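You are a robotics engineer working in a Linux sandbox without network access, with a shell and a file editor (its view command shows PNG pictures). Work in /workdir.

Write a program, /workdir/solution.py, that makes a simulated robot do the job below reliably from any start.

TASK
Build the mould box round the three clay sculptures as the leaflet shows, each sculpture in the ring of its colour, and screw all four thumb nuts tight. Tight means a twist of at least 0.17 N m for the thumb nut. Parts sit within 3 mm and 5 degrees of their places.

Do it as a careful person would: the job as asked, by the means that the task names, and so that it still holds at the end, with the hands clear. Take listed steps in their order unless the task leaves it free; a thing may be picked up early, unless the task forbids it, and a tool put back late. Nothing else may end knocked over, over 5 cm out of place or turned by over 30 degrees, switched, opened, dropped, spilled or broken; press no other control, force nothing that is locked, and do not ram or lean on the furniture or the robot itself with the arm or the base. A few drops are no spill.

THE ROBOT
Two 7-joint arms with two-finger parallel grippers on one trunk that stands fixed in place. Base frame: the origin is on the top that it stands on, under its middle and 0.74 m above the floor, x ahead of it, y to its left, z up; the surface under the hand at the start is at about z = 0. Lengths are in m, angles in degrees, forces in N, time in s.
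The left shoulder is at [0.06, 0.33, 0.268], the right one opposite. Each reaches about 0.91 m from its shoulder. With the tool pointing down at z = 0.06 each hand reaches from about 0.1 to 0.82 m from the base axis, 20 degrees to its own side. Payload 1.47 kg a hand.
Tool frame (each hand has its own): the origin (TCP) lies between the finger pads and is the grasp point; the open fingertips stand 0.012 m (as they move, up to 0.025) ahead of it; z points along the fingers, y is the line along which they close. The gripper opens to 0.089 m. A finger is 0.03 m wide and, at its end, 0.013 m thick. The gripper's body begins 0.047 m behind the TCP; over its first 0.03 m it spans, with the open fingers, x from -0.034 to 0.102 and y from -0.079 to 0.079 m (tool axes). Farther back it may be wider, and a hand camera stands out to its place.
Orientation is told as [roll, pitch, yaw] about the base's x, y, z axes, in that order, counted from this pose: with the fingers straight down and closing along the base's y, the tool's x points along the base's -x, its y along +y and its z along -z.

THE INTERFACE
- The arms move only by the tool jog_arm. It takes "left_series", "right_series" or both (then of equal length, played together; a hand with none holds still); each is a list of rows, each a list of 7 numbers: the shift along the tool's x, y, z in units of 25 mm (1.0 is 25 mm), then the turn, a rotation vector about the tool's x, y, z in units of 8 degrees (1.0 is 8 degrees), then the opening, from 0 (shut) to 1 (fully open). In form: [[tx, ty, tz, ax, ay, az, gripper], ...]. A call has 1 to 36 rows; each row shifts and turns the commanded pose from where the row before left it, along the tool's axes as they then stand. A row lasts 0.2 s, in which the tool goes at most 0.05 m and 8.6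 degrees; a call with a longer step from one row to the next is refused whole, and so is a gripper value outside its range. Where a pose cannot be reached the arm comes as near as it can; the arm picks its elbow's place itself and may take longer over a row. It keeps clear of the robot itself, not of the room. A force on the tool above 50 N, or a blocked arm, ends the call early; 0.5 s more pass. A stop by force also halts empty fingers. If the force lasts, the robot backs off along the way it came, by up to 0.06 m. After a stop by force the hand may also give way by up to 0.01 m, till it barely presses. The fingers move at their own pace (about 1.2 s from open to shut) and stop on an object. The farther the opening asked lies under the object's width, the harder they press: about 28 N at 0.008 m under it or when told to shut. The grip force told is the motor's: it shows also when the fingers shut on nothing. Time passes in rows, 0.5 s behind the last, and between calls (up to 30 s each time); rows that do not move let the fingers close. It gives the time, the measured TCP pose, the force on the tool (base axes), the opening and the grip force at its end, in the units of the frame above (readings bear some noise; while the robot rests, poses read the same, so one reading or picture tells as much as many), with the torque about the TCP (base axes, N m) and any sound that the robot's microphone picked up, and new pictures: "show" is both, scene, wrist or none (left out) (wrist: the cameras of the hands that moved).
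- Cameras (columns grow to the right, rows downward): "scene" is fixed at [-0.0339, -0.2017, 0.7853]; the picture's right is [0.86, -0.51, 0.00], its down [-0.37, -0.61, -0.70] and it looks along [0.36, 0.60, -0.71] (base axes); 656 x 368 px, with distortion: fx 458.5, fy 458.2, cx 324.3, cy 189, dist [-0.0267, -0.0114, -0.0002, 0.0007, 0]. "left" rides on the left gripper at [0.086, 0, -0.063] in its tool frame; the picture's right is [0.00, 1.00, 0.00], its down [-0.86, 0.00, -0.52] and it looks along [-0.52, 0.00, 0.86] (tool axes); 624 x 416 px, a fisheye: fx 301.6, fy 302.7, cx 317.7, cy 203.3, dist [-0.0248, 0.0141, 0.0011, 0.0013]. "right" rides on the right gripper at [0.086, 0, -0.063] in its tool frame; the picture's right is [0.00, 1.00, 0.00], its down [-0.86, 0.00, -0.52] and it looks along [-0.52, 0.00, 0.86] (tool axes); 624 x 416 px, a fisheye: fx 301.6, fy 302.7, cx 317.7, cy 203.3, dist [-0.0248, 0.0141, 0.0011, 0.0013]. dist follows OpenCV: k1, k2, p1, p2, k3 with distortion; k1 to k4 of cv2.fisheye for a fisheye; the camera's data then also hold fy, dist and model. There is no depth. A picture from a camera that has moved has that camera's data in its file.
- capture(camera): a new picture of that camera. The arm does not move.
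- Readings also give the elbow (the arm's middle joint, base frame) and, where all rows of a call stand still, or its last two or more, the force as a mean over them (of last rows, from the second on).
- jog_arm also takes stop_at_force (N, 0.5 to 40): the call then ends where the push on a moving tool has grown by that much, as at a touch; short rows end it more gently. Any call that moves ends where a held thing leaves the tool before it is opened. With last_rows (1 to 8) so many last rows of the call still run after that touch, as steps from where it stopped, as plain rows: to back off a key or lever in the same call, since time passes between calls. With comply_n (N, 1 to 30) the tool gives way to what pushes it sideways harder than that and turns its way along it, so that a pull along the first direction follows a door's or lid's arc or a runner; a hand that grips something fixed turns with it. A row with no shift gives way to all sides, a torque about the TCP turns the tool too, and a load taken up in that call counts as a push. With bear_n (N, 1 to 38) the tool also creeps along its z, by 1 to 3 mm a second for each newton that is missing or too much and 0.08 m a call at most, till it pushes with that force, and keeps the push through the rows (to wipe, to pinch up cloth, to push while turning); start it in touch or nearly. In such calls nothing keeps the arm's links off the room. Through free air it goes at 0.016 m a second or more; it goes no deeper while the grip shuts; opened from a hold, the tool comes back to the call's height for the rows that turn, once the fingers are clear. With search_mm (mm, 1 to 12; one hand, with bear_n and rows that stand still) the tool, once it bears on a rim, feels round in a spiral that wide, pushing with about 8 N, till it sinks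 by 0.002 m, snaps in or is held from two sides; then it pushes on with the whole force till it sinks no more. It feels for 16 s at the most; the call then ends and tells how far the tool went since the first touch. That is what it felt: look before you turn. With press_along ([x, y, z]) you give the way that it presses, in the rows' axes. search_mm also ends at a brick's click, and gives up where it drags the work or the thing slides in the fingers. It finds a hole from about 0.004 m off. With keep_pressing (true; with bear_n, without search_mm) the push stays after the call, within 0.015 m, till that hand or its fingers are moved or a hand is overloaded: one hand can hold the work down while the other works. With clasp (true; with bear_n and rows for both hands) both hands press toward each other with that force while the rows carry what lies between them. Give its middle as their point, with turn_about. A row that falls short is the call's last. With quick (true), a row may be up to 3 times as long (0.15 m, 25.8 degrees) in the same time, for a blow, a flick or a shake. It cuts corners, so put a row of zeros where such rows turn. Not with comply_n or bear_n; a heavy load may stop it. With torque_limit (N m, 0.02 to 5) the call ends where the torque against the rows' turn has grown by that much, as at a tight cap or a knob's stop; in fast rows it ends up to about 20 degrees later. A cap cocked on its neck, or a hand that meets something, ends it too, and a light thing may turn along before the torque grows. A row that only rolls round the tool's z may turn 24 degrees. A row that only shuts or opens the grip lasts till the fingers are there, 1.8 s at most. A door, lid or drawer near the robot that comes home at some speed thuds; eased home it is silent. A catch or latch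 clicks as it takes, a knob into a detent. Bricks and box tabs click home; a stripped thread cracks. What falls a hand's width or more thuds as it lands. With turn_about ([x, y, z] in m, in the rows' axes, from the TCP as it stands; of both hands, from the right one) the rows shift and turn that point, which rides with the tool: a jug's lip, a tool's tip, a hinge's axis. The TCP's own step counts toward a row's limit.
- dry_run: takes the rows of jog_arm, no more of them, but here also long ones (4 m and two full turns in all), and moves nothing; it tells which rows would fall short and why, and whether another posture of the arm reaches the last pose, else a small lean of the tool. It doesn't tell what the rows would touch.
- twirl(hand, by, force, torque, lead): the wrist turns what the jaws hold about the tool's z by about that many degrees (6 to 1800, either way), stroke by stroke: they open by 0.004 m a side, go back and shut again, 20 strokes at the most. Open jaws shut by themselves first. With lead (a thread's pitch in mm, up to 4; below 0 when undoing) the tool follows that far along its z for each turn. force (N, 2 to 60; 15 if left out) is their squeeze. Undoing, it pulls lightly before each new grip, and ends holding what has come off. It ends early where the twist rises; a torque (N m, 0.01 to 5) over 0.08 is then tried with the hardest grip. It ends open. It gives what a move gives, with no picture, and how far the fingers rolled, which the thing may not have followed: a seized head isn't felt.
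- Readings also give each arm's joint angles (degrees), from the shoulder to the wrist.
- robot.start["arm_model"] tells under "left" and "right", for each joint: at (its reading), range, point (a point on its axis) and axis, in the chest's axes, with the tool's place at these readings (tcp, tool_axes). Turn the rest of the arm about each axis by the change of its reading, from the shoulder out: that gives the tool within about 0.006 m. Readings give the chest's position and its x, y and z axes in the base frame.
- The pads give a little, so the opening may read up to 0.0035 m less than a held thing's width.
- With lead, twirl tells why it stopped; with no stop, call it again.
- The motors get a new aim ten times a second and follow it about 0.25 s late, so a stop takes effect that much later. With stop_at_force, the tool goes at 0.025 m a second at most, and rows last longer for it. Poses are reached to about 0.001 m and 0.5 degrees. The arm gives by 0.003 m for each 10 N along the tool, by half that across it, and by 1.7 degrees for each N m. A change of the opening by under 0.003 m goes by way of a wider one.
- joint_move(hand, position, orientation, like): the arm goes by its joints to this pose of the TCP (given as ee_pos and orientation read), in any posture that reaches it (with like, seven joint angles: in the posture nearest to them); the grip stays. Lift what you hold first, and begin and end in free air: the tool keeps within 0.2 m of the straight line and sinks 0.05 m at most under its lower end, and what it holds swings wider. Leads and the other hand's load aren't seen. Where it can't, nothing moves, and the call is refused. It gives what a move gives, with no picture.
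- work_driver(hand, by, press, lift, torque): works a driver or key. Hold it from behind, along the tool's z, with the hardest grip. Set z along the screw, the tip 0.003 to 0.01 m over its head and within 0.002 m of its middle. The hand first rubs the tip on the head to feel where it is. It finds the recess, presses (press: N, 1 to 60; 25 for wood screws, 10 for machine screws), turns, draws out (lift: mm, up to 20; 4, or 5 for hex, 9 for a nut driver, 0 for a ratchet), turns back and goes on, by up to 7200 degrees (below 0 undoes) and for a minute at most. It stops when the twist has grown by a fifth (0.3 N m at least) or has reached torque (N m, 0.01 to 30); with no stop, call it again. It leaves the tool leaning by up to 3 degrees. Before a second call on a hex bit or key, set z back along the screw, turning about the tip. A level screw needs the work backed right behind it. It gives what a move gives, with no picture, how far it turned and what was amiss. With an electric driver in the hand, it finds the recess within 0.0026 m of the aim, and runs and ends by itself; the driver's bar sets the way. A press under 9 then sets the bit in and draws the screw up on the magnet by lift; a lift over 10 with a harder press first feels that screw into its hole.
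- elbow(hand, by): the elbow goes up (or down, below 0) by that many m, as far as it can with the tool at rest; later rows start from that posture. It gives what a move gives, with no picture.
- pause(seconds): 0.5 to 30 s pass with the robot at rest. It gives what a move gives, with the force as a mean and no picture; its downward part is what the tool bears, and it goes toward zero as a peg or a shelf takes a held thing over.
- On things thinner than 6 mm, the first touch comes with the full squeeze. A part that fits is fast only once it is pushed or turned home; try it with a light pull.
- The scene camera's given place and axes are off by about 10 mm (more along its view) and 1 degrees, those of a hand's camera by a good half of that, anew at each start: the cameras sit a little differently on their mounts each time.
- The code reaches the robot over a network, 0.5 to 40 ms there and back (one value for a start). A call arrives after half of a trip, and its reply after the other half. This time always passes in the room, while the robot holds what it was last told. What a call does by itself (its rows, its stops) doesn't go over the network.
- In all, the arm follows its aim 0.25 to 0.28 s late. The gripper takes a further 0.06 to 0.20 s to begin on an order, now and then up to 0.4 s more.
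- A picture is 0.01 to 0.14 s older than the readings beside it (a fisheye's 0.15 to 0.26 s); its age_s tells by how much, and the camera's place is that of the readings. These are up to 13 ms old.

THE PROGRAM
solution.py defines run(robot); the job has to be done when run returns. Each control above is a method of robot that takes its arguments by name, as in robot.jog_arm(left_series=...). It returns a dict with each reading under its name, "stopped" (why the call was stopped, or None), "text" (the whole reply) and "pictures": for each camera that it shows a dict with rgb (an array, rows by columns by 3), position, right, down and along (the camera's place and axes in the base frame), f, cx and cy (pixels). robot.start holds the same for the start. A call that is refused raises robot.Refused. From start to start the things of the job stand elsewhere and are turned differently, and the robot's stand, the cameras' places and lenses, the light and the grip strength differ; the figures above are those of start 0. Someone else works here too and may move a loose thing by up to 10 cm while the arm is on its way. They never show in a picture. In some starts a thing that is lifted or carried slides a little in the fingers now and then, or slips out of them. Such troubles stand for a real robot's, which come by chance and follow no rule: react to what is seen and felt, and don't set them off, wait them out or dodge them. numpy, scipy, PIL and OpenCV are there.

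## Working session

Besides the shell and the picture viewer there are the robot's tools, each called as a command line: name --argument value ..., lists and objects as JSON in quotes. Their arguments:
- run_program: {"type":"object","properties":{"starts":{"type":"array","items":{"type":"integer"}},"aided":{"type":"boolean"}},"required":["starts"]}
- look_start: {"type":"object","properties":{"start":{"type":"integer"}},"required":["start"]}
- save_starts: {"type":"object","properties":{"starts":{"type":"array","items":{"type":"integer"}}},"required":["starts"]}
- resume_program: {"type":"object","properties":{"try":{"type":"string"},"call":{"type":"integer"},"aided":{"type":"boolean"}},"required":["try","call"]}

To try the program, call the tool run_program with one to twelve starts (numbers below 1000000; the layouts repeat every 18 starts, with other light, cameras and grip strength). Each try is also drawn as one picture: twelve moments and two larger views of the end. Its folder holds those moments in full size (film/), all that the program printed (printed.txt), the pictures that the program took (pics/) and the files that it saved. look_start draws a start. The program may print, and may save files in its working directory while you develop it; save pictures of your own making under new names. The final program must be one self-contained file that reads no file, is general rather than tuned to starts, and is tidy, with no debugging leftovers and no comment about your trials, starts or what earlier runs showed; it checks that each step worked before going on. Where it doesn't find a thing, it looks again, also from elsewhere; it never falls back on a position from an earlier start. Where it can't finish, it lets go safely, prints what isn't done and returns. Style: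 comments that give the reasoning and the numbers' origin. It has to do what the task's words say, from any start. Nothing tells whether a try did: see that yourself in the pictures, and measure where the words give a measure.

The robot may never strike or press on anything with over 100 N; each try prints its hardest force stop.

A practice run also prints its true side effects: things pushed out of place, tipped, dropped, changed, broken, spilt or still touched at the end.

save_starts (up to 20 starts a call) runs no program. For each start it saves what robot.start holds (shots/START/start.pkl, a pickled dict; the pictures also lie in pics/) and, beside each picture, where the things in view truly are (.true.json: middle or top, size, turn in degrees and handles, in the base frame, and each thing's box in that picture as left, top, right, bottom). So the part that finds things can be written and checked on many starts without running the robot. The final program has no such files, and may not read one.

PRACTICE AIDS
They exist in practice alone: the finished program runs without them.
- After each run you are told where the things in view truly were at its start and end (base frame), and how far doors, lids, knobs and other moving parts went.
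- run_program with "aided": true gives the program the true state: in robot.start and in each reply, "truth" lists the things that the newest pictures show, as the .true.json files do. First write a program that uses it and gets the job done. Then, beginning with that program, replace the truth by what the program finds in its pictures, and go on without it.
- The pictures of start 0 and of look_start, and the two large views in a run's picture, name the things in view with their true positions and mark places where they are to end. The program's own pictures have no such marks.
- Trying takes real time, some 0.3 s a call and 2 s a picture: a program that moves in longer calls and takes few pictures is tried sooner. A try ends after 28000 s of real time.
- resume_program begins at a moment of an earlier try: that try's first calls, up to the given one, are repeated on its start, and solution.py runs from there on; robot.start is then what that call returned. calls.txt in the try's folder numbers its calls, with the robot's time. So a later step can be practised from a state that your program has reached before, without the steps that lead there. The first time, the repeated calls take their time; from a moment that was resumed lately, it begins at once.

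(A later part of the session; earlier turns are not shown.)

```bash
cd /workdir/dev; cat src/c_view.py
```

```text
# ---------------------------------------------------------------- pictures

def ramp(value, low, high):
    return np.clip((value - low) / (high - low), 0, 1)


# How much a pixel is of each colour, from a = log(R/G), b = log(B/G) and
# v = log(R), all relative to the table top. The limits lie midway between each
# part and what it may be seen against (table 0, 0; wood 0.16, -0.25).
COLOURS = {
    "steel": lambda a, b, v: ramp(b - a, 0.035, 0.085) * ramp(b - a, 0.3, 0.2) * ramp(v, -1.1, -0.8),
    "pink": lambda a, b, v: ramp(a, 0.2, 0.42) * ramp(b, 0.1, 0.24),
    "red": lambda a, b, v: ramp(a, 0.3, 0.6) * ramp(b, -0.4, -0.2) * ramp(b, 0.25, 0.1),
    "orange": lambda a, b, v: ramp(a, 0.3, 0.46) * ramp(b, -0.2, -0.4),
    "tan": lambda a, b, v: (ramp(a, 0.1, 0.2) * ramp(a, 0.46, 0.36)
                            * ramp(b, -0.22, -0.38) * ramp(b, -0.95, -0.7)),
    "amber": lambda a, b, v: ramp(a, 0.19, 0.32) * ramp(b, 0.1, 0.0) * ramp(b + a, -0.5, -0.25),
    "blue": lambda a, b, v: ramp(b - a, 0.17, 0.33) * ramp(b, 0.08, 0.18) * ramp(a, 0.0, -0.08),
    "green": lambda a, b, v: ramp(a, -0.2, -0.5) * ramp(b, -0.1, -0.3),
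    "yellow": lambda a, b, v: ramp(b, -0.5, -0.85) * ramp(a + 0.1 * b, 0.42, 0.3) * ramp(a, -0.1, 0.05),
    "dark": lambda a, b, v: ramp(v, -0.6, -1.0) * ramp(b - a, -0.3, -0.12) * ramp(b - a, 0.5, 0.3),
    "bare": lambda a, b, v: ramp(np.hypot(a, b), 0.11, 0.07) * ramp(v, -0.6, -0.4),
}


class View:
    """One picture of a hand camera, with the hand as it stood."""

    def __init__(self, picture, mount, tool, opening):
        self.rgb = picture["rgb"].astype(np.float32)
        u, _, vt = np.linalg.svd(np.array([picture[k] for k in ("right", "down", "along")]).T)
        self.given = pose(np.array(picture["position"]) * 1000, axes=u @ vt)
        self.focal = np.array([picture["f"], picture["fy"]])
        self.centre = np.array([picture["cx"], picture["cy"]])
        self.lens = np.array(picture["dist"])
        self.tool, self.opening = tool, opening
        self.remount(mount)
        self.maps = {}

    def remount(self, mount):
        """Applies the correction for how the camera really sits on the hand."""
        self.camera = self.given @ mount
        self.eye = self.camera[:3, 3]

    def project(self, points):
        q = (points - self.eye) @ self.camera[:3, :3]
        r = np.hypot(q[..., 0], q[..., 1]) + 1e-9
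        t = np.arctan2(r, q[..., 2])
        t2, k = t * t, self.lens
        bent = t * (1 + t2 * (k[0] + t2 * (k[1] + t2 * (k[2] + t2 * k[3]))))
        return q[..., :2] * (bent / r)[..., None] * self.focal + self.centre

    def pixel_size(self, point):
        return norm(point - self.eye) / self.focal[0]

    @staticmethod
    def sample(image, uv):
        """Image values at any array of pixel places; 0 outside the picture."""
        flat = uv.reshape(-1, 2).astype(np.float32)
        padded = np.zeros((len(flat) // 1024 + 1, 1024, 2), np.float32)
        padded.reshape(-1, 2)[:len(flat)] = flat
        values = cv2.remap(image, padded, None, cv2.INTER_LINEAR)
        return values.reshape(-1, *image.shape[2:])[:len(flat)].reshape(uv.shape[:-1] + image.shape[2:])

    def cover(self, mask, points, grow):
        """Blanks in `mask` what the convex body round the points covers."""
        hull = cv2.convexHull(np.int32(np.round(self.project(points))))
        cv2.fillConvexPoly(mask, hull, 0)
        cv2.polylines(mask, [hull], True, 0, 2 * grow + 1)

    def open(self):
        """1 where the picture shows the room, 0 at its rim and on the fingers."""
        mask = np.zeros(self.rgb.shape[:2], np.float32)
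        # The fisheye's black corners begin 330 px from the middle.
        cv2.circle(mask, np.int32(self.centre).tolist(), 315, 1, -1)
        mask[:4] = mask[-4:] = mask[:, :4] = mask[:, -4:] = 0
        for box in finger_boxes(self.opening):
            self.cover(mask, apply(self.tool, box_surface(box, 10)), 2)
        return mask

    def clear(self, points, hiders=()):
        """Which points are in plain sight and not behind a (kind, pose) hider."""
        free = self.sample(self.open, self.project(points)) > 0.99
        # Stop 3 mm short, so that a thing is not hidden by what it rests on.
        ends = points + 3 * unit(self.eye - points)
        for kind, where in hiders:
            back = inverse(where)
            eye, own = apply(back, self.eye), apply(back, ends)
            for box in kind.blocks:
                free &= ~crosses(box, eye, own, 1.0)
        return free

    def chroma(self):
        """a, b and v of COLOURS. The table's colour is the commonest pale one
        where the table must be; it lies near (0.02, -0.1) in every light."""
        logs = np.log(cv2.GaussianBlur(self.rgb, (0, 0), 0.6) + 1)
        spots = np.mgrid[0:520:8, -700:800:8, 0:1].reshape(3, -1).T.astype(float)
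        seen = self.sample(logs, self.project(spots[self.clear(spots)]))
        tint = seen[:, ::2] - seen[:, 1:2]
        pale = (norm(tint - (0.02, -0.1)) < 0.17) & (seen[:, 1] > np.log(70))
        white, level = np.array([0.02, -0.1]), np.log(140)
        if pale.sum() > 30:
            tint, levels = tint[pale], seen[pale, 1]
            trial = tint[::len(tint) // 200 + 1]
            white = trial[(norm(trial[:, None] - tint) < 0.025).sum(1).argmax()]
            near = norm(tint - white) < 0.03
            white, level = tint[near].mean(0), np.median(levels[near])
        red, green, blue = np.moveaxis(logs, -1, 0)
        return red - green - white[0], blue - green - white[1], red - level - white[0]

    def colour(self, name):
        if name not in self.maps:
            self.maps[name] = COLOURS[name](*self.chroma).astype(np.float32)
        return self.maps[name]

    def measure(self, cue, points, outward, reach):
        """Looks up to `reach` px to both sides of each point for its cue.
        Returns where it is, the direction looked along, and whether found."""
        uv = self.project(points)
        across = unit(self.project(points + 0.2 * outward) - uv)
        s = np.arange(-reach - 8, reach + 8.01, 0.5)
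        line = uv[:, None] + s[:, None] * across[:, None]
        rgb = self.sample(self.rgb, line)
        rows, near = np.arange(len(uv)), np.abs(s) <= reach
        slope = np.gradient(rgb, axis=1)
        if cue == "ring":
            # A thin line that is darker than the steel in blue.
            blue = rgb[..., 2]
            beside = np.minimum(np.roll(blue, 7, 1), np.roll(blue, -7, 1))
            fine = 1 - blue / (beside + 1)
            score, least = fine, 0.1
        elif cue == "rod":
            # Two steps one rod's width apart, of whatever shade.
            half = (ROD_RADIUS / self.pixel_size(points) * 2)[:, None]
            index = np.arange(len(s), dtype=np.float32)
            steps = norm(slope).astype(np.float32)
            sides = [self.sample(steps, np.stack(np.broadcast_arrays(index + h, rows[:, None]), -1))
                     for h in (-half, half)]
            score = fine = np.sqrt(sides[0] * sides[1])
            least = 2.0
        elif cue == "step":
            score = fine = norm(slope)
            least = 2.0
        else:
            share = self.sample(self.colour(cue), line)
            score = sum(np.roll(share, k, 1) - np.roll(share, -k, 1) for k in range(2, 6)) / 4
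            least = 0.35
        best = np.argmax(np.where(near, score * (1 - 0.3 * np.abs(s) / reach), -9), axis=1)
        if cue in COLOURS:
            # The colour's limit is biased by blur; the steepest change is not.
            change = unit(rgb[rows, best + 5] - rgb[rows, best - 5])
            fine = np.sum(slope * change[:, None], axis=-1)
        fine = np.where(np.abs(s - s[best, None]) <= 2, fine, 0)
        weight = np.maximum(fine - 0.55 * fine.max(1, keepdims=True), 0) + 1e-9 * (s == s[best, None])
        offset = (weight * s).sum(1) / weight.sum(1)
        return uv + offset[:, None] * across, across, score[rows, best] > least


# ---------------------------------------------------------------- finding things
# A group is a list of (kind, pose within the group) that moves as one.

# Spreads (mm along, degrees about the base's axes) that a fit may use.
ON_TABLE = (20, 20, 0, 0, 0, 20)
ANYHOW = (20, 20, 20, 20, 20, 20)

# `support` is the share of the visible points that agree with the pose.
Fit = collections.namedtuple("Fit", "pose support points")


def alone(kind):
    return [(kind, np.eye(4))]


def nudged(T, change, axes, pivot):
    """T shifted by change[:3] and turned by change[3:] about `pivot`, both in `axes`."""
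    spin = turn(axes @ change[3:])
    return pose(pivot + axes @ change[:3] + spin @ (T[:3, 3] - pivot), axes=spin @ T[:3, :3])


class Sighting:
    """Where one picture shows the features of a group that is about at T."""

    def __init__(self, view, group, T, hiders, reach):
        placed = [(kind, T @ offset) for kind, offset in group]
        own, seen, across = [np.zeros((0, 3))], [np.zeros((0, 2))], [np.zeros((0, 2))]
        self.view, self.visible = view, 0
        # Close up, the parts' own roughness (0.55 mm) is more than a pixel.
        self.grain = max(1, 0.55 / view.pixel_size(apply(T, group[0][0].middle)))
        for i, (kind, where) in enumerate(placed):
            features = kind.features(apply(inverse(where), view.eye), 3 * view.pixel_size(where[:3, 3]))
            features = [feature for feature in features if len(feature[1])]
            if not features:
                continue
            cues = np.concatenate([[cue] * len(points) for cue, points, _ in features])
            points = apply(where, np.vstack([feature[1] for feature in features]))
            outward = np.vstack([feature[2] for feature in features]) @ where[:3, :3].T
            clear = view.clear(points, [*hiders, *placed[:i], *placed[i + 1:]])
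            self.visible += clear.sum()
            for cue in np.unique(cues[clear]):
                these = clear & (cues == cue)
                uv, way, found = view.measure(cue, points[these], outward[these], reach * self.grain)
                own.append(apply(inverse(T), points[these][found]))
                seen.append(uv[found])
                across.append(way[found])
        self.own, self.seen, self.across = map(np.concatenate, (own, seen, across))
        # The points of one thing share a bias of about 0.3 grains, so they count for 12 at most.
        self.weights = np.full(len(self.own), min(1, 12 * len(group) / (len(self.own) + 1e-9)))

    def misses(self, T):
        """How many grains each feature would be off with the group at T."""
        return np.sum((self.view.project(apply(T, self.own)) - self.seen) * self.across, axis=1) / self.grain


def robust_solve(misses, weights, x, spread, scale):
    """Gauss-Newton from x with Cauchy weights and a Gaussian prior round zero."""
    x, spread = np.array(x, float), np.array(spread, float)
    free = np.flatnonzero(spread)
    prior = 1 / spread[free] ** 2
    for _ in range(6 if len(free) else 0):
        r = misses(x)
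        J = np.array([(misses(x + 0.01 * np.eye(len(x))[i]) - r) / 0.01 for i in free]).T
        w = weights / (1 + (r / scale) ** 2)
        x[free] -= np.linalg.solve(J.T @ (J * w[:, None]) + np.diag(prior), J.T @ (w * r) + prior * x[free])
    return x


def fit(views, group, T, hiders=(), spread=ON_TABLE, reaches=(6, 3, 2), about=None, change=(0,) * 6):
    """Moves the pose T until the group's features lie on what the pictures
    show. `about` is the frame in which the spreads hold, `change` a first guess."""
    about = pose(apply(T, group[0][0].middle)) if about is None else about
    moved = functools.partial(nudged, T, axes=about[:3, :3], pivot=about[:3, 3])
    for reach in reaches:
        sightings = [Sighting(view, group, moved(np.array(change)), hiders, reach) for view in views]
        visible = sum(s.visible for s in sightings)
        if sum(len(s.own) for s in sightings) < 12:
            return Fit(T, 0.0, visible)

        def misses(change):
            return np.concatenate([s.misses(moved(change)) for s in sightings])

        change = robust_solve(misses, np.concatenate([s.weights for s in sightings]), change, spread, reach / 4)
    agree = [np.sum(np.abs(s.misses(moved(change))) < 1.2) for s in sightings]
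    # A wrong pose can look right from one side, so most pictures have to agree.
    shares = [n / s.visible for n, s in zip(agree, sightings) if s.visible >= 20]
    return Fit(moved(change), min(sum(agree) / visible, statistics.median_low(shares or [1])), visible)


def best_of(fits, doubt=lambda T: 0):
    """The best supported fit; one seen at only a few points counts for less."""
    return max(fits, key=lambda f: f.support * f.points / (f.points + 20) - doubt(f.pose),
               default=Fit(np.eye(4), 0.0, 0))


def calibrate(views, T):
    """Finds how the camera really sits on the hand, together with the base's
    pose, from pictures taken with the hand turned different ways."""
    def mount(x):
        return pose(x[:3], axes=turn(x[3:6]))

    def base(x):
        return nudged(T, np.r_[x[6:8], 0, 0, 0, x[8]], np.eye(3), T[:3, 3])

    def misses(x):
        for view in views:
            view.remount(mount(x))
        return np.concatenate([s.misses(base(x)) for s in sightings])

    # At first each picture is off in its own way, so each gets its own fit.
    group = alone(BASE)
    firsts = [fit([view], group, T, spread=(10, 10, 10, 1, 1, 3), reaches=(16, 10, 6, 3)) for view in views]
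    sightings = [Sighting(view, group, first.pose, (), 2) for view, first in zip(views, firsts) if first.support > 0.5]
    if len(sightings) < 3:
        return np.eye(4), Fit(T, 0.0, 0)
    x = np.zeros(9)
    for scale in (8, 1, 0.5):
        x = robust_solve(misses, 0.1, x, (8, 8, 8, 1, 1, 1, 20, 20, 10), scale)
        misses(x)
        sightings = [Sighting(view, group, base(x), (), 3) for view in views]
    return mount(x), fit(views, group, base(x), reaches=(2,))


class Table:
    """The pictures laid over a grid of the table, at any height."""

    CELL = 3.0
    SPOTS = np.moveaxis(np.mgrid[-30:645:CELL, -450:900:CELL, 0:1], 0, -1)[:, :, 0]

    def __init__(self, views):
        self.views = views

    def layer(self, colour, z, masks=None):
        """How much of the colour the pictures agree on at each spot. Only what
        really is at this height falls on the same spot in all of them."""
        total, count = 0, 0
        for view, mask in zip(self.views, masks or [view.open for view in self.views]):
            uv = view.project(self.SPOTS + z * Z)
            seen = view.sample(mask, uv)
            total, count = total + seen * view.sample(view.colour(colour), uv), count + seen
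        return np.float32(total / np.maximum(count, min(2, len(self.views))))

    def search(self, group, most=4):
        """Upright poses at which each member's outline from above has its
        colour inside and not outside, best first."""
        members = [(kind, offset) for kind, offset in group if kind.colour]
        marks = collections.defaultdict(list)
        for kind, offset in members:
            on, out = kind.outline(1e5 * Z, 3)
            key = kind.colour, round(np.median(apply(offset, on)[:, 2]))
            for gap, weight in ((-2.5, 1), (6, -0.8)):
                marks[key].append(np.c_[apply(offset, on + gap * out), np.full(len(on), weight / len(on))])
        layers = [(np.vstack(parts), fft.rfft2(self.layer(*key))) for key, parts in marks.items()]
        shape = self.SPOTS.shape[:2]
        best, best_yaw = np.zeros(shape), np.zeros(shape)
        for yaw in range(0, (group[0][0].period or 1) if len(group) == 1 else 360, 3):
            spectrum = 0
            for points, layer in layers:
                stencil = np.zeros(shape, np.float32)
                cells = np.round(apply(pose(yaw=yaw), points[:, :3])[:, :2] / self.CELL).astype(int)
                np.add.at(stencil, tuple(-cells.T), points[:, 3] / len(members))
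                spectrum = spectrum + layer * fft.rfft2(stencil)
            score = fft.irfft2(spectrum, shape)
            best_yaw[score > best] = yaw
            best = np.maximum(best, score)
        poses = []
        while len(poses) < most and best.max() > 0.15:
            cell = np.unravel_index(best.argmax(), shape)
            poses.append(pose(self.SPOTS[cell], best_yaw[cell]))
            best[norm(self.SPOTS - self.SPOTS[cell]) < 20] = 0
        return poses

    def lumps(self, kind, known):
        """Middles of the lumps of this kind's colour, at any height, that none
        of the `known` (kind, pose) accounts for."""
        masks = [view.open.copy() for view in self.views]
        for (view, mask), (other, where) in itertools.product(zip(self.views, masks), known):
            if other.colour == kind.colour:
                view.cover(mask, apply(where, other.surface[::9]), 2)
        heights = np.arange(2, 130, 4)
        solid = np.array([self.layer(kind.colour, z, masks) for z in heights]) > 0.45
        # Pictures in which something else is in the way have no say.
        level, row, column = np.nonzero(solid)
        points = self.SPOTS[row, column] + heights[level, None] * Z
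        total, count = np.zeros(len(points)), np.zeros(len(points))
        for view, mask in zip(self.views, masks):
            uv = view.project(points)
            seen = view.clear(points, known) * view.sample(mask, uv)
            total, count = total + seen * view.sample(view.colour(kind.colour), uv), count + seen
        solid[level, row, column] = total > 0.75 * np.maximum(count, 2)
        labels = ndimage.label(solid, np.ones((3, 3, 3)))[0][level, row, column]
        sizes = np.bincount(labels, minlength=1)
        return [points[labels == i].mean(0) for i in np.flatnonzero(sizes >= kind.size / 3) if i]


def outline_score(views, kind, T):
    """How well the outline has the kind's colour inside and another outside."""
    scores = []
    for view in views:
        on, out = kind.outline(apply(inverse(T), view.eye), kind.size / 10)
        inner, outer = (view.project(apply(T, on + gap * out)) for gap in (-2, 2 + kind.size / 30))
        colour = view.colour(kind.colour)
        match = view.sample(colour, inner) * (1 - 0.8 * view.sample(colour, outer))
        scores.append(match[view.sample(view.open, inner) > 0.99])
    scores = np.concatenate(scores)
    return scores.sum() / (len(scores) + 10)


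def fits_anyhow(views, kind, middle, floor, known):
    """Likely poses of a part that lies anyhow round `middle`, on something about
    `floor` high. Every attitude is tried, and the likeliest are fitted."""
    near = sorted(views, key=lambda view: -view.clear(middle + circle(15, 0), known).sum() / norm(view.eye - middle))
    axes = np.vstack([directions(60), circle(1, 0, 18)])
    trials = []
    for axis, yaw in itertools.product(axes, range(0, kind.period or 1, 15)):
        T = pointing(axis) @ pose(yaw=yaw)
        T = shifted(T, middle - apply(T, kind.middle))
        resting = shifted(T, (floor - apply(T, kind.surface[::5])[:, 2].min()) * Z)
        trials += [T, resting] if abs(resting[2, 3] - T[2, 3]) < 20 else [T]
    trials.sort(key=lambda T: -outline_score(near[:3], kind, T))
    fits = [fit(near[:4], alone(kind), T, known, ANYHOW, (12, 8, 5, 3)) for T in trials[:16]]
    fits.sort(key=lambda f: -f.support)
    turns = [A @ B for A in kind.alike for B in (np.eye(4), half_turn(X, kind.middle[2]))]
    return [fit(views, alone(kind), f.pose @ A, known, ANYHOW, (4, 3, 2)) for f in fits[:3] for A in turns]


def fit_held(view, kind, T, hiders):
    """Fits a part in the fingers that was at T. Between the pads it can only
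    swing, or slide down; it is taken to have done so if that fits clearly better."""
    y = view.tool[:3, 1]
    x = unit(np.cross(y, Z))
    pads = pose(apply(view.tool, (fingertip(view.opening) - 9) * Z), axes=np.c_[x, y, np.cross(x, y)])
    group, loose = alone(kind), (1, 0.3, 8, 0.5, 10, 0.5)
    firm = fit([view], group, T, hiders, (0.7, 0.3, 0.7, 0.3, 0.3, 0.3), (4, 3, 2), pads)
    rough = [fit([view], group, T, hiders, loose, (8, 5), pads, (0, 0, -drop, 0, swing, 0))
             for drop in (0, 6, 14, 22) for swing in (0, -7, 7, -16, 16, -26, 26)]
    likely = rough[:1] + sorted(rough, key=lambda f: -f.support)[:3]
    slid = [fit([view], group, f.pose, hiders, loose, (3, 2), pads) for f in likely]

    def doubt(P):
        moved = norm(apply(P, kind.body) - apply(firm.pose, kind.body)).max()
        return min(moved, 1) * 0.04 + min(moved, 25) * 0.003

    return best_of([firm, *slid], doubt)
```

```bash
cd /workdir/dev; cat src/d_hand.py src/e_plan.py src/f_scene.py
```

```text
# ---------------------------------------------------------------- moving a hand

ROW_SHIFT, ROW_TURN = 45.0, 8.3      # just under what one row may do
MOST_ROWS = 36
# From the arm's model: the wrist joint lies this far behind the TCP and toward
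# the elbow, and the forearm's axis is bent down from the line between its joints.
WRIST_BEHIND, WRIST_ASIDE = 247.0, 76.0
UPPER_ARM, FOREARM, FOREARM_BEND = 298.0, 351.0, np.radians(12.75)
WRIST_POINTS = 62 * directions(120)
FARTHEST_WRIST = 550.0               # in x; the table may stand against a wall
COLUMN_RADIUS = 72.0
COLUMN_BERTH = 215.0                 # column, camera and 35 mm to spare
TOUCH = 7.0                          # N; a greater push would shove the loose base


class Setback(Exception):
    """A step did not work; the message says what was seen or felt."""


def hand_pose(place, yaw, lean=(0, 0, 0)):
    """Tool pose with the fingers down, then leant by a rotation vector."""
    return pose(place, axes=turn(lean) @ turn(yaw * Z) @ DOWN)


def yaw_and_lean(T):
    """The reverse of hand_pose."""
    axis = np.cross(-Z, T[:3, 2])
    lean = unit(axis) * angle_between(-Z, T[:3, 2])
    return yaw_of(turn(-lean) @ T[:3, :3] @ DOWN), lean


def raised(T, height, load=np.zeros((0, 3))):
    """The tool pose above or below T at which the lowest point of the hand and
    its load is at this height."""
    lowest = apply(T, np.vstack([HAND_POINTS, finger_points(0, 0), load]))[:, 2].min()
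    return shifted(T, (height - lowest) * Z)


def level_with(T, other):
    return shifted(T, (other[2, 3] - T[2, 3]) * Z)


def straight(start, end, step=ROW_SHIFT):
    """Poses, one per row, on the straight way from start to end."""
    shift, spin = end[:3, 3] - start[:3, 3], turn_vector(end[:3, :3] @ start[:3, :3].T)
    n = int(np.ceil(max(norm(shift) / step, norm(spin) / ROW_TURN, 1)))
    return [pose(start[:3, 3] + shift * i / n, axes=turn(spin * i / n) @ start[:3, :3])
            for i in range(1, n + 1)]


class Hand:
    """One arm. Rows are steps from the commanded pose, so `aim` keeps track of it."""

    def __init__(self, robot, side, readings):
        self.robot, self.side, self.readings = robot, side, readings
        chest = np.array(readings["chest position"])
        self.shoulder = 1000 * (chest + readings["arm_model"][side]["point"][0])
        self.aim, self.asked = self.pose, self.opening
        self.mount = np.eye(4)
        self.backdrop = lambda points: 0      # height of what stands behind the work

    def read(self, name):
        return np.array(self.readings[f"{self.side}_{name}"], float)

    @property
    def pose(self):
        axes = Rotation.from_euler("xyz", self.read("orientation"), degrees=True).as_matrix()
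        return pose(1000 * self.read("ee_pos"), axes=axes @ DOWN)

    @property
    def opening(self):
        return 1000 * float(self.read("gripper_width"))

    @property
    def force(self):
        return self.read("mean force" if f"{self.side}_mean force" in self.readings else "ft_force")

    @property
    def twist(self):
        return self.polar(self.aim)[3]

    def note(self, reply):
        """Keeps a reply's readings, which are those of both hands."""
        for side in ("left", "right"):
            self.readings.pop(f"{side}_mean force", None)
        self.readings.update(reply)
        return reply

    def rows(self, path, start):
        rows = []
        for T in path:
            step, start = inverse(start) @ T, T
            rows.append([*(step[:3, 3] / 25).tolist(), *(turn_vector(step[:3, :3]) / 8).tolist(),
                         float(np.clip(self.asked / FULL_OPENING, 0, 1))])
        return rows

    def follow(self, path, still=0, **options):
        """Runs through the poses, then rests for `still` rows. Returns why it
        was stopped, or None."""
        path = path + [path[-1]] * still
        for i in range(0, len(path), MOST_ROWS):
            part = path[i:i + MOST_ROWS]
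            series = {f"{self.side}_series": self.rows(part, self.aim)}
            reply = self.note(self.robot.jog_arm(**series, **options))
            stopped = reply["stopped"] or ("out of reach" if "out of reach" in reply["text"] else None)
            self.aim = self.pose if stopped or "bear_n" in options else part[-1]
            if stopped:
                return stopped
        return None

    def go(self, path, still=0):
        """A move through free air, which nothing should stop. In leaning far, the
        arm would swing its elbow down among the things, so it is raised on the way."""
        while path:
            leans = [angle_between(T[:3, 2], self.aim[:3, 2]) for T in path]
            count = next((i for i, lean in enumerate(leans, 1) if lean > 20), len(path))
            piece, path = path[:count], path[count:]
            leaning = max(tilt_of(T @ pose(axes=DOWN)) for T in (self.aim, piece[-1])) > 20
            stopped = self.follow(piece, 0 if path or leaning else still)
            if leaning and not stopped:
                stopped = self.note(self.robot.elbow(hand=self.side, by=0.3))["stopped"]
            if stopped:
                raise Setback(stopped)

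    def feel(self, *poses, force=TOUCH, step=10, still=1):
        """Goes slowly through the poses and stops at a touch. Returns whether it touched."""
        path = [self.aim]
        for T in poses:
            path += straight(path[-1], T, step)
        stopped = self.follow(path[1:], still, stop_at_force=force)
        if stopped and "force on the tool changed" not in stopped:
            raise Setback(stopped)
        return bool(stopped)

    def can_follow(self, path):
        if len(path) > MOST_ROWS:
            path = [path[i] for i in np.linspace(0, len(path) - 1, MOST_ROWS).astype(int)]
        reply = self.robot.dry_run(**{f"{self.side}_series": self.rows(path, self.aim)})
        return "fall short" not in reply["text"]

    def polar(self, T):
        """Radius, azimuth, height and wrist turn about this arm's shoulder, and
        the lean. The wrist's stop is at turn 0, with the camera toward the
        shoulder, so the turn is counted from -360 to 0."""
        x, y = T[:2, 3] - self.shoulder[:2]
        azimuth = np.degrees(np.arctan2(y, x))
        yaw, lean = yaw_and_lean(T)
        return np.array([np.hypot(x, y), azimuth, T[2, 3], (yaw - azimuth) % 360 - 360,
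                         *(turn(-azimuth * Z) @ lean)])

    def upright(self, place, twist):
        return hand_pose(place, self.polar(hand_pose(place, 0))[1] + twist)

    def from_polar(self, p):
        swing = turn(p[1] * Z)
        return hand_pose(self.shoulder * (1, 1, 0) + swing @ (p[0], 0, p[2]), p[1] + p[3], swing @ p[4:])

    def arc(self, start, end, coarse=1):
        """Poses that swing round the shoulder, never cross the wrist's stop,
        and bow out from the arm's own column."""
        a, b = self.polar(start), self.polar(end)
        change = b - a
        bow = min(max(COLUMN_BERTH - min(a[0], b[0]), 0), abs(change[1]) + abs(change[3]))
        shares = np.linspace(0, 1, 41)
        fine = a + shares[:, None] * change
        fine[:, 0] += np.clip(COLUMN_BERTH - fine[:, 0], 0, bow * np.minimum(1, 5 * np.minimum(shares, 1 - shares)))
        poses = [self.from_polar(p) for p in fine]
        rows = np.cumsum([0] + [max(norm(Q[:3, 3] - P[:3, 3]) / ROW_SHIFT, 1e-6,
                                    norm(turn_vector(Q[:3, :3] @ P[:3, :3].T)) / ROW_TURN)
                                for P, Q in zip(poses, poses[1:])])
        marks = np.linspace(0, rows[-1], int(np.ceil(rows[-1] / coarse)) + 1)[1:]
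        return [self.from_polar(np.array([np.interp(m, rows, column) for column in fine.T])) for m in marks]

    def way(self, start, end, floor, load=np.zeros((0, 3)), coarse=1):
        """Straight up till hand and load clear the height `floor`, round the
        shoulder, and straight down to `end`."""
        points = np.vstack([HAND_POINTS, finger_points(0, 0), load])
        top = -np.inf
        for T in [start] + self.arc(start, end, 2):
            placed = np.vstack([apply(T, points), self.wrist(T) + WRIST_POINTS])
            top = max(top, T[2, 3] + np.max(np.maximum(floor, self.backdrop(placed)) - placed[:, 2]))
        first, last = (shifted(T, max(top - T[2, 3], 0) * Z) for T in (start, end))
        rise, sink = (straight(P, Q, ROW_SHIFT * coarse) if abs(P[2, 3] - Q[2, 3]) > 1 else []
                      for P, Q in ((start, first), (last, end)))
        return rise + self.arc(first, last, coarse) + sink

    def forearm(self, tools):
        """About where the wrist joint is and which way the forearm runs, with the
        elbow up, for each of an array of tool poses."""
        z = tools[..., :3, 2]
        behind = wrist = tools[..., :3, 3] - WRIST_BEHIND * z
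        for _ in range(3):
            reach = wrist - self.shoulder
            span = norm(reach)
            corner = np.arccos(np.clip((span ** 2 + FOREARM ** 2 - UPPER_ARM ** 2) / (2 * span * FOREARM), -1, 1))
            slope = (np.arcsin(reach[..., 2] / span) - corner - FOREARM_BEND)[..., None]
            way = unit(reach * (1, 1, 0)) * np.cos(slope) + Z * np.sin(slope)
            wrist = behind - WRIST_ASIDE * unit(way - z * np.sum(way * z, -1)[..., None])
        return wrist, way

    def wrist(self, tool):
        return self.forearm(tool)[0]

    def strain(self, tools):
        """How awkward each of an array of tool poses is; infinite if hopeless."""
        def angle(v, toward, zero):
            return np.degrees(np.arctan2(np.sum(v * toward, -1), np.sum(v * zero, -1)))

        y, z = tools[..., :3, 1], tools[..., :3, 2]
        wrist, forearm = self.forearm(tools)
        span, outward = norm(wrist - self.shoulder), unit((wrist - self.shoulder) * (1, 1, 0))
        radial = unit((tools[..., :3, 3] - self.shoulder) * (1, 1, 0))
        lean = np.degrees(np.arccos(np.clip(-z[..., 2], -1, 1)))
        roll = np.degrees(np.arcsin(np.abs(y[..., 2]).clip(0, 1)))
        twist = np.abs(angle(y, radial, np.cross(radial, Z)))
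        # In line with the forearm the wrist flips over, so the tool has to pass that by.
        out, beside = angle(z, outward, -Z), np.degrees(np.arcsin(np.abs(np.cross(outward, z)[..., 2])))
        bend = np.hypot(np.maximum(angle(forearm, outward, -Z) - out, 0), beside * 25 / np.maximum(out, 25))
        cost = (lean / 6 + roll / 3 + twist / 90 + np.maximum(twist - 125, 0) / 8 + np.maximum(22 - bend, 0) / 2
                + np.maximum(160 - span, 0) / 6 + np.maximum(span - 590, 0) / 8)
        lowest = (tools[..., 2, :3] @ HAND_CORNERS.T).min(-1) + tools[..., 2, 3]
        return np.where((roll < 30) & (twist < 165) & (bend > 11) & (span > 112) & (span < 640)
                        & (lean < 92) & (lowest > 7) & (wrist[..., 0] < FARTHEST_WRIST), cost, np.inf)

    def unwind(self):
        """Brings an arm that has flipped its wrist or elbow back to the usual posture."""
        joints = self.read("joint angles")
        if abs(joints[2]) > 110 or joints[5] < -10:
            self.follow(straight(self.aim, raised(self.aim, 320)))
            x, y, z = (self.shoulder * (1, 1, 0) + (330, 0, 380)) / 1000
            self.note(self.robot.joint_move(hand=self.side, position=[x, y, z], orientation=[0, 0, 180],
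                                            like=[0, -20, 0, 100, 0, 90, 0]))
            self.aim = self.pose

    def line_up(self, T, point=(0, 0, 0), within=0.45):
        """Comes down to just over T. Joint friction leaves the tool up to 1 mm off
        its aim, differently for each way it moves, so the miss of a point in the
        tool frame is trimmed away while going down. Returns False at a touch."""
        for height in (9, 6, 3, 0):
            goal = shifted(T, height * Z)
            if self.feel(level_with(goal, max(goal, self.aim, key=lambda P: P[2, 3])), goal):
                return False
            miss = apply(goal, point) - apply(self.pose, point)
            self.aim = shifted(goal, -miss)
            if norm(miss[:2]) < within:
                break
        return True

    def aside(self, T):
        """A pose 70 mm beside T, for a second picture, toward the middle of the reach."""
        sides = [shifted(T, by * unit(T[:3, 1] * (1, 1, 0))) for by in (-70, 70)]
        return min(sides, key=lambda P: abs(self.polar(P)[0] - 330))

    def rolling(self, twist, step):
        """Poses that turn the upright tool to this twist, `step` degrees a row at most."""
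        angle = self.twist - twist
        n = int(abs(angle) / step) + 1
        return [self.aim @ pose(yaw=angle * i / n) for i in range(1, n + 1)]

    def set_grip(self, opening):
        self.asked = opening
        return self.follow([self.aim])

    def look(self):
        picture = self.robot.capture(camera=self.side)["pictures"][self.side]
        return View(picture, self.mount, self.pose, self.opening)


# ---------------------------------------------------------------- planning a grasp

class Room:
    """How high things stand on the table, as a map seen from above. The hand
    comes and goes vertically, so being above the map is being clear."""

    CELL, ORIGIN, SHAPE = 2.0, np.array([-250.0, -650]), (520, 860)
    MARGINS = (2, 6, 12, 22)
    FINGER_COSTS = (np.inf, 4, 1, 0, 0)      # by the number of margins kept
    BODY_COSTS = (np.inf, np.inf, 7, 2.5, 0)
    CLUTTER = 80.0                           # things that are not ours may stand this high
    BERTH = 125.0                            # the upright hand's radius, with room to spare

    def __init__(self, points, backdrop, wrist):
        grid = self.ORIGIN + self.CELL * np.moveaxis(np.indices(self.SHAPE), 0, -1)
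        self.heights, self.wrist = np.float32(backdrop(grid)), wrist
        np.maximum.at(self.heights, self.cells(points), points[:, 2])
        # Away from the kit there may be walls and furniture, so that counts as high.
        hull = cv2.convexHull(np.int32(self.cells(points)[::-1]).T.copy())
        outside = cv2.fillConvexPoly(np.ones(self.SHAPE, np.uint8), hull, 0)
        self.away = cv2.distanceTransform(outside, cv2.DIST_L2, 3) * self.CELL > self.BERTH
        self.grown = []
        for margin in self.MARGINS:
            size = 2 * int(margin / self.CELL) + 1
            disc = cv2.getStructuringElement(cv2.MORPH_ELLIPSE, (size, size))
            self.grown.append(cv2.dilate(np.where(self.away, 300, self.heights), disc) + margin / 4)
        self.known = {}

    def cells(self, points):
        index = np.round((points[:, :2] - self.ORIGIN) / self.CELL).astype(int)
        return tuple(np.clip(index, 0, np.array(self.SHAPE) - 1).T)

    def height(self, points):
        return self.heights[self.cells(points)]

    def margins_kept(self, points):
        cells = self.cells(points)
        return sum(bool((points[:, 2] >= heights[cells]).all()) for heights in self.grown)

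    def tightness(self, tool, grasp):
        """The cost of having the hand at this pose; infinite if it would touch."""
        key = (np.round(tool, 2) + 0.0).tobytes(), grasp.width, grasp.opening
            fingers = apply(tool, finger_points(grasp.opening, grasp.width))
            body, wrist = apply(tool, HAND_POINTS) - 6 * Z, self.wrist(tool)
            if wrist[2] < 220:
                body = np.vstack([body, wrist + WRIST_POINTS])
            self.known[key] = (self.FINGER_COSTS[self.margins_kept(fingers)]
                               + self.BODY_COSTS[self.margins_kept(body)]
                               + max(self.CLUTTER - body[:, 2].min(), 0) / 12)


def fouls(kind, grasp):
    """Whether the part itself would be in the way of the gripper's body."""
    points = apply(inverse(grasp.tool), kind.surface[::3])
    return any(((points > np.array(low) - 5) & (points < np.array(high) + 5)).all(1).any()
               for low, high in HAND_BODY + [HAND_CAMERA])


def transfers(hand, room, kind, grasps, start, targets):
    """Yields (cost, grasp, index of the target) for taking a part from `start`
    to one of the `targets` in one of the grasps, the easiest first."""
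    if not (grasps and targets):
        return
    tools = np.array([grasp.tool for grasp in grasps])
    picks = start @ tools
    usable = np.flatnonzero(np.isfinite(hand.strain(picks)))
    grasps, picks = [grasps[i] for i in usable], picks[usable]
    places = np.array(targets)[:, None] @ tools[usable]
    turning = 1 - np.sum(places[..., :3, 0] * picks[..., :3, 0], -1)
    costs = hand.strain(picks) + hand.strain(places) + turning / 3 + [grasp.cost for grasp in grasps]
    # Clearance is the dear part, so it is only worked out as far as needed.
    waiting = []
    for t, g in zip(*np.unravel_index(np.argsort(costs, axis=None), costs.shape)):
        while waiting and waiting[0][0] <= costs[t, g]:
            cost, best_g, best_t = heapq.heappop(waiting)
            yield cost, grasps[best_g], best_t
        if np.isinf(costs[t, g]):
            return
        cost = costs[t, g] + room.tightness(picks[g], grasps[g])
        if np.isfinite(cost):
            cost += room.tightness(places[t, g], grasps[g])
        if np.isfinite(cost) and not fouls(kind, grasps[g]):
            heapq.heappush(waiting, (cost, g, t))


# ---------------------------------------------------------------- what is where

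GOOD_SUPPORT = 0.45        # right fits agree at 0.55 or more, wrong ones at under 0.4

# A place for a part, on a carrier or on the table. It first meets a peg, rod,
# groove or hole `lead` above it.
Seat = collections.namedtuple("Seat", "carrier offset lead")


def place_of(item):
    """Pose in the base frame of a Thing or a Seat."""
    return item.offset if item.carrier is None else place_of(item.carrier) @ item.offset


def table_seats(kind, T, spots):
    """Seats on the table at these spots, with the part tilted as at T and turned any way."""
    T = shifted(T, -apply(T, kind.middle) * (1, 1, 0) - apply(T, kind.surface)[:, 2].min() * Z)
    return [Seat(None, pose(spot, yaw) @ T, 0) for spot in spots for yaw in range(0, 360, 30)]


class Thing:
    """A part or a stand. It moves with its carrier, if it has one; its offset
    is None while its place is not known."""

    def __init__(self, kind, carrier=None, offset=None):
        self.kind, self.carrier, self.offset = kind, carrier, offset
        self.last_seen = None

    @property
    def known(self):
        return self.offset is not None and (self.carrier is None or self.carrier.known)

    def put(self, T, carrier=None):
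        self.carrier = carrier
        self.offset = T if carrier is None else inverse(place_of(carrier)) @ T
        self.last_seen = apply(T, self.kind.middle)

    def lose(self):
        if self.known:
            self.last_seen = apply(place_of(self), self.kind.middle)
        self.carrier = self.offset = None


class Scene:
    """All things of the kit, and what the pictures have shown of them."""

    def __init__(self, columns, wrist):
        self.base, self.tray, self.rack, self.trestle = (Thing(kind) for kind in (BASE, TRAY, RACK, TRESTLE))
        stands = [self.tray, self.rack, self.trestle]
        self.things = [self.base, *stands, Thing(ACORN), Thing(PUMPKIN), Thing(COTTAGE)]
        self.things += [Thing(kind, stand, offset) for stand in stands for kind, offset in stand.kind.holds]
        self.fixed = np.vstack([lathe_surface([(COLUMN_RADIUS, 340)], 1.5) + (*at[:2], 0) for at in columns])
        self.wrist, self.leaflet = wrist, None
        self.views = []

    def of_kind(self, kind):
        return [thing for thing in self.things if thing.kind is kind]

    def group(self, thing):
        return alone(thing.kind) + [(t.kind, t.offset) for t in self.things if t.carrier is thing]

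    def others(self, *these):
        """(kind, pose) of what is known, without these things and their riders."""
        return [(t.kind, place_of(t)) for t in self.things if t.known and t not in these and t.carrier not in these]

    def room(self, part):
        """The room for handling this part. It marks its own spot as one to be reached."""
        things = [apply(T, kind.surface) for kind, T in self.others(part)]
        spot = [apply(place_of(part), part.kind.surface) * (1, 1, 0)] if part.known else []
        return Room(np.vstack([self.fixed, *things, *spot]), self.backdrop, self.wrist)

    def floor(self):
        """A height at which everything on the table is cleared with room to spare."""
        return max([ROD_TOP] + [apply(T, kind.surface[::5])[:, 2].max() for kind, T in self.others()]) + 16

    def backdrop(self, points):
        """The leaflet's height at these points. It is too pale to be found, but
        leans back by 30 degrees from 45 mm or more behind the tray's posts, and
        reaches along to the base."""
        if self.leaflet is None:
            return np.zeros(points.shape[:-1])
        back, along = np.moveaxis(points[..., :2] - self.leaflet, -1, 0)
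        return np.clip(back, 0, 170) * np.tan(np.radians(60)) * (along > -150) * (along < 350)

    def refit(self, views, thing, hiders=()):
        """Sharpens the pose of a thing that is about where it was, together with
        what rides on it. Returns whether it is there, or None if it is out of sight."""
        found = fit(views, self.group(thing), place_of(thing), self.others(thing) + list(hiders),
                    (3, 3, 0, 0, 0, 1.5), (10, 5, 3, 2))
        if found.points < 20:
            return None
        if found.support >= GOOD_SUPPORT:
            thing.put(found.pose, thing.carrier)
        return bool(found.support >= GOOD_SUPPORT)

    def find(self, views, thing):
        """Searches the whole table for an upright thing with its riders."""
        group, others = self.group(thing), self.others(thing)
        if any(kind.colour for kind, _ in group):
            turns = FRAME.alike if thing.kind in (BASE, TRESTLE) else [np.eye(4)]
            found = best_of(fit(views, group, T @ A, others) for T in Table(views).search(group) for A in turns)
            if found.support >= GOOD_SUPPORT and found.points >= 40:
                thing.put(found.pose)
                return True
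        return False

    def survey(self, views):
        """Brings all that stands on the table up to date. A part that has left
        its place may lie anyhow, and is hunted for when its turn comes."""
        self.views = views
        for thing in self.things:
            if thing.carrier is None and (not thing.known or self.refit(views, thing) is False):
                if thing.kind.grasps and thing.last_seen is not None:
                    thing.lose()
                else:
                    self.find(views, thing)
        if self.tray.known and self.leaflet is None:
            posts = apply(place_of(self.tray), [offset[:3, 3] for kind, offset in TRAY.holds if kind is POST])
            self.leaflet = np.array([posts[:, 0].max() + 45, posts[:, 1].mean()])

    def hunt(self, views, part):
        """Looks for a part that may lie anyhow, first near where it last was."""
        kind, known, room = part.kind, self.others(part), self.room(part)
        near = place_of(self.base)[:3, 3] if part.last_seen is None else part.last_seen

        def doubt(T):
            """A part lies on something, and hardly far off, where things are like it."""
            points = apply(T, kind.surface[::3])
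            gap = np.min(points[:, 2] - room.height(points))
            return min(abs(gap), 6) / 50 + max(norm(T[:3, 3] - near) - 200, 0) / 1000

        fits = []
        for middle in sorted(Table(views).lumps(kind, known), key=lambda p: norm(p - near))[:4]:
            fits += fits_anyhow(views, kind, middle, np.median(room.height(middle + circle(6, 0))), known)
            if best_of(fits, doubt).support > 0.7:
                break
        found = best_of(fits, doubt)
        if found.support - doubt(found.pose) < GOOD_SUPPORT - 0.1:
            return False
        T = min((found.pose @ A for A in kind.same), key=lambda P: round(tilt_of(P) / 30))
        if kind.period == 0 and tilt_of(T) < 15:
            # The tilt of a round thing shows badly; a small one is most likely none.
            flat = pose((*T[:2, 3], np.median(room.height(T[:3, 3] + circle(9, 0)))))
            upright = fit(views, alone(kind), flat, known)
            T = upright.pose if upright.support > found.support - 0.1 else T
        part.put(T)
        return True

    def free_spots(self, part, room):
        """Bare places on the table with space round them, nearest to the part first."""
        bare = np.uint8(Table(self.views).layer("bare", 0) > 0.6)
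        spots, near = Table.SPOTS.reshape(-1, 3), apply(place_of(part), part.kind.middle)
        bare &= ((room.height(spots) == 0) & ~room.away[room.cells(spots)]).reshape(bare.shape)
        space = cv2.distanceTransform(np.pad(bare, 1), cv2.DIST_L2, 3)[1:-1, 1:-1].ravel() * Table.CELL
        wide = np.flatnonzero(space > part.kind.size / 2 + 12)
        chosen = []
        for spot in spots[wide[np.argsort(norm(spots[wide] - near) - 3 * np.minimum(space[wide], 70))]]:
            if len(chosen) < 10 and all(norm(spot - other) > 50 for other in chosen):
                chosen.append(spot)
        return chosen

    def rests(self, part, spots):
        """Places to put a part down and grip it anew: lists of seats, from
        those where it stands upright to those where it only gets nearer to that."""
        kind = part.kind
        if isinstance(kind, WallKind):
            taken = [t.offset[1, 3] for t in self.things if t.carrier is self.rack and t is not part]
            slots = [(held, T) for held, T in RACK.holds if all(abs(T[1, 3] - y) > 10 for y in taken)]
            on_end = pose((-40, 0, kind.surface[:, 0].max()), axes=turn(90 * Y))
            return [[Seat(self.rack, T @ A, SLOT) for held, T in slots if held in (kind, LONG_WALL) for A in kind.same],
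                    [Seat(self.rack, T @ on_end @ A, SLOT) for _, T in slots for A in kind.same
                     if part.carrier is not self.rack]]
        # Funnel, pin and nut stand badly on the table, but well where they came from.
        taken = [t.offset[:3, 3] for t in self.things if t.carrier is self.tray and t is not part]
        rests = [[Seat(self.tray, T @ A, STEM) for held, T in TRAY.holds
                  if held is kind and kind.period == 0 and all(norm(T[:3, 3] - at) > 10 for at in taken)
                  for A in kind.same]]
        for tilt in (0, 30, 60, 90, 100, 110) if kind.period == 0 else (0,):
            if tilt < tilt_of(place_of(part)) - 30 or (tilt == 0 and kind not in (FUNNEL, PIN)):
                rests.append([seat for A in (kind.same if kind is POST else [np.eye(4)])
                              for seat in table_seats(kind, pose(axes=turn(tilt * X)) @ A, spots)])
        return rests
```

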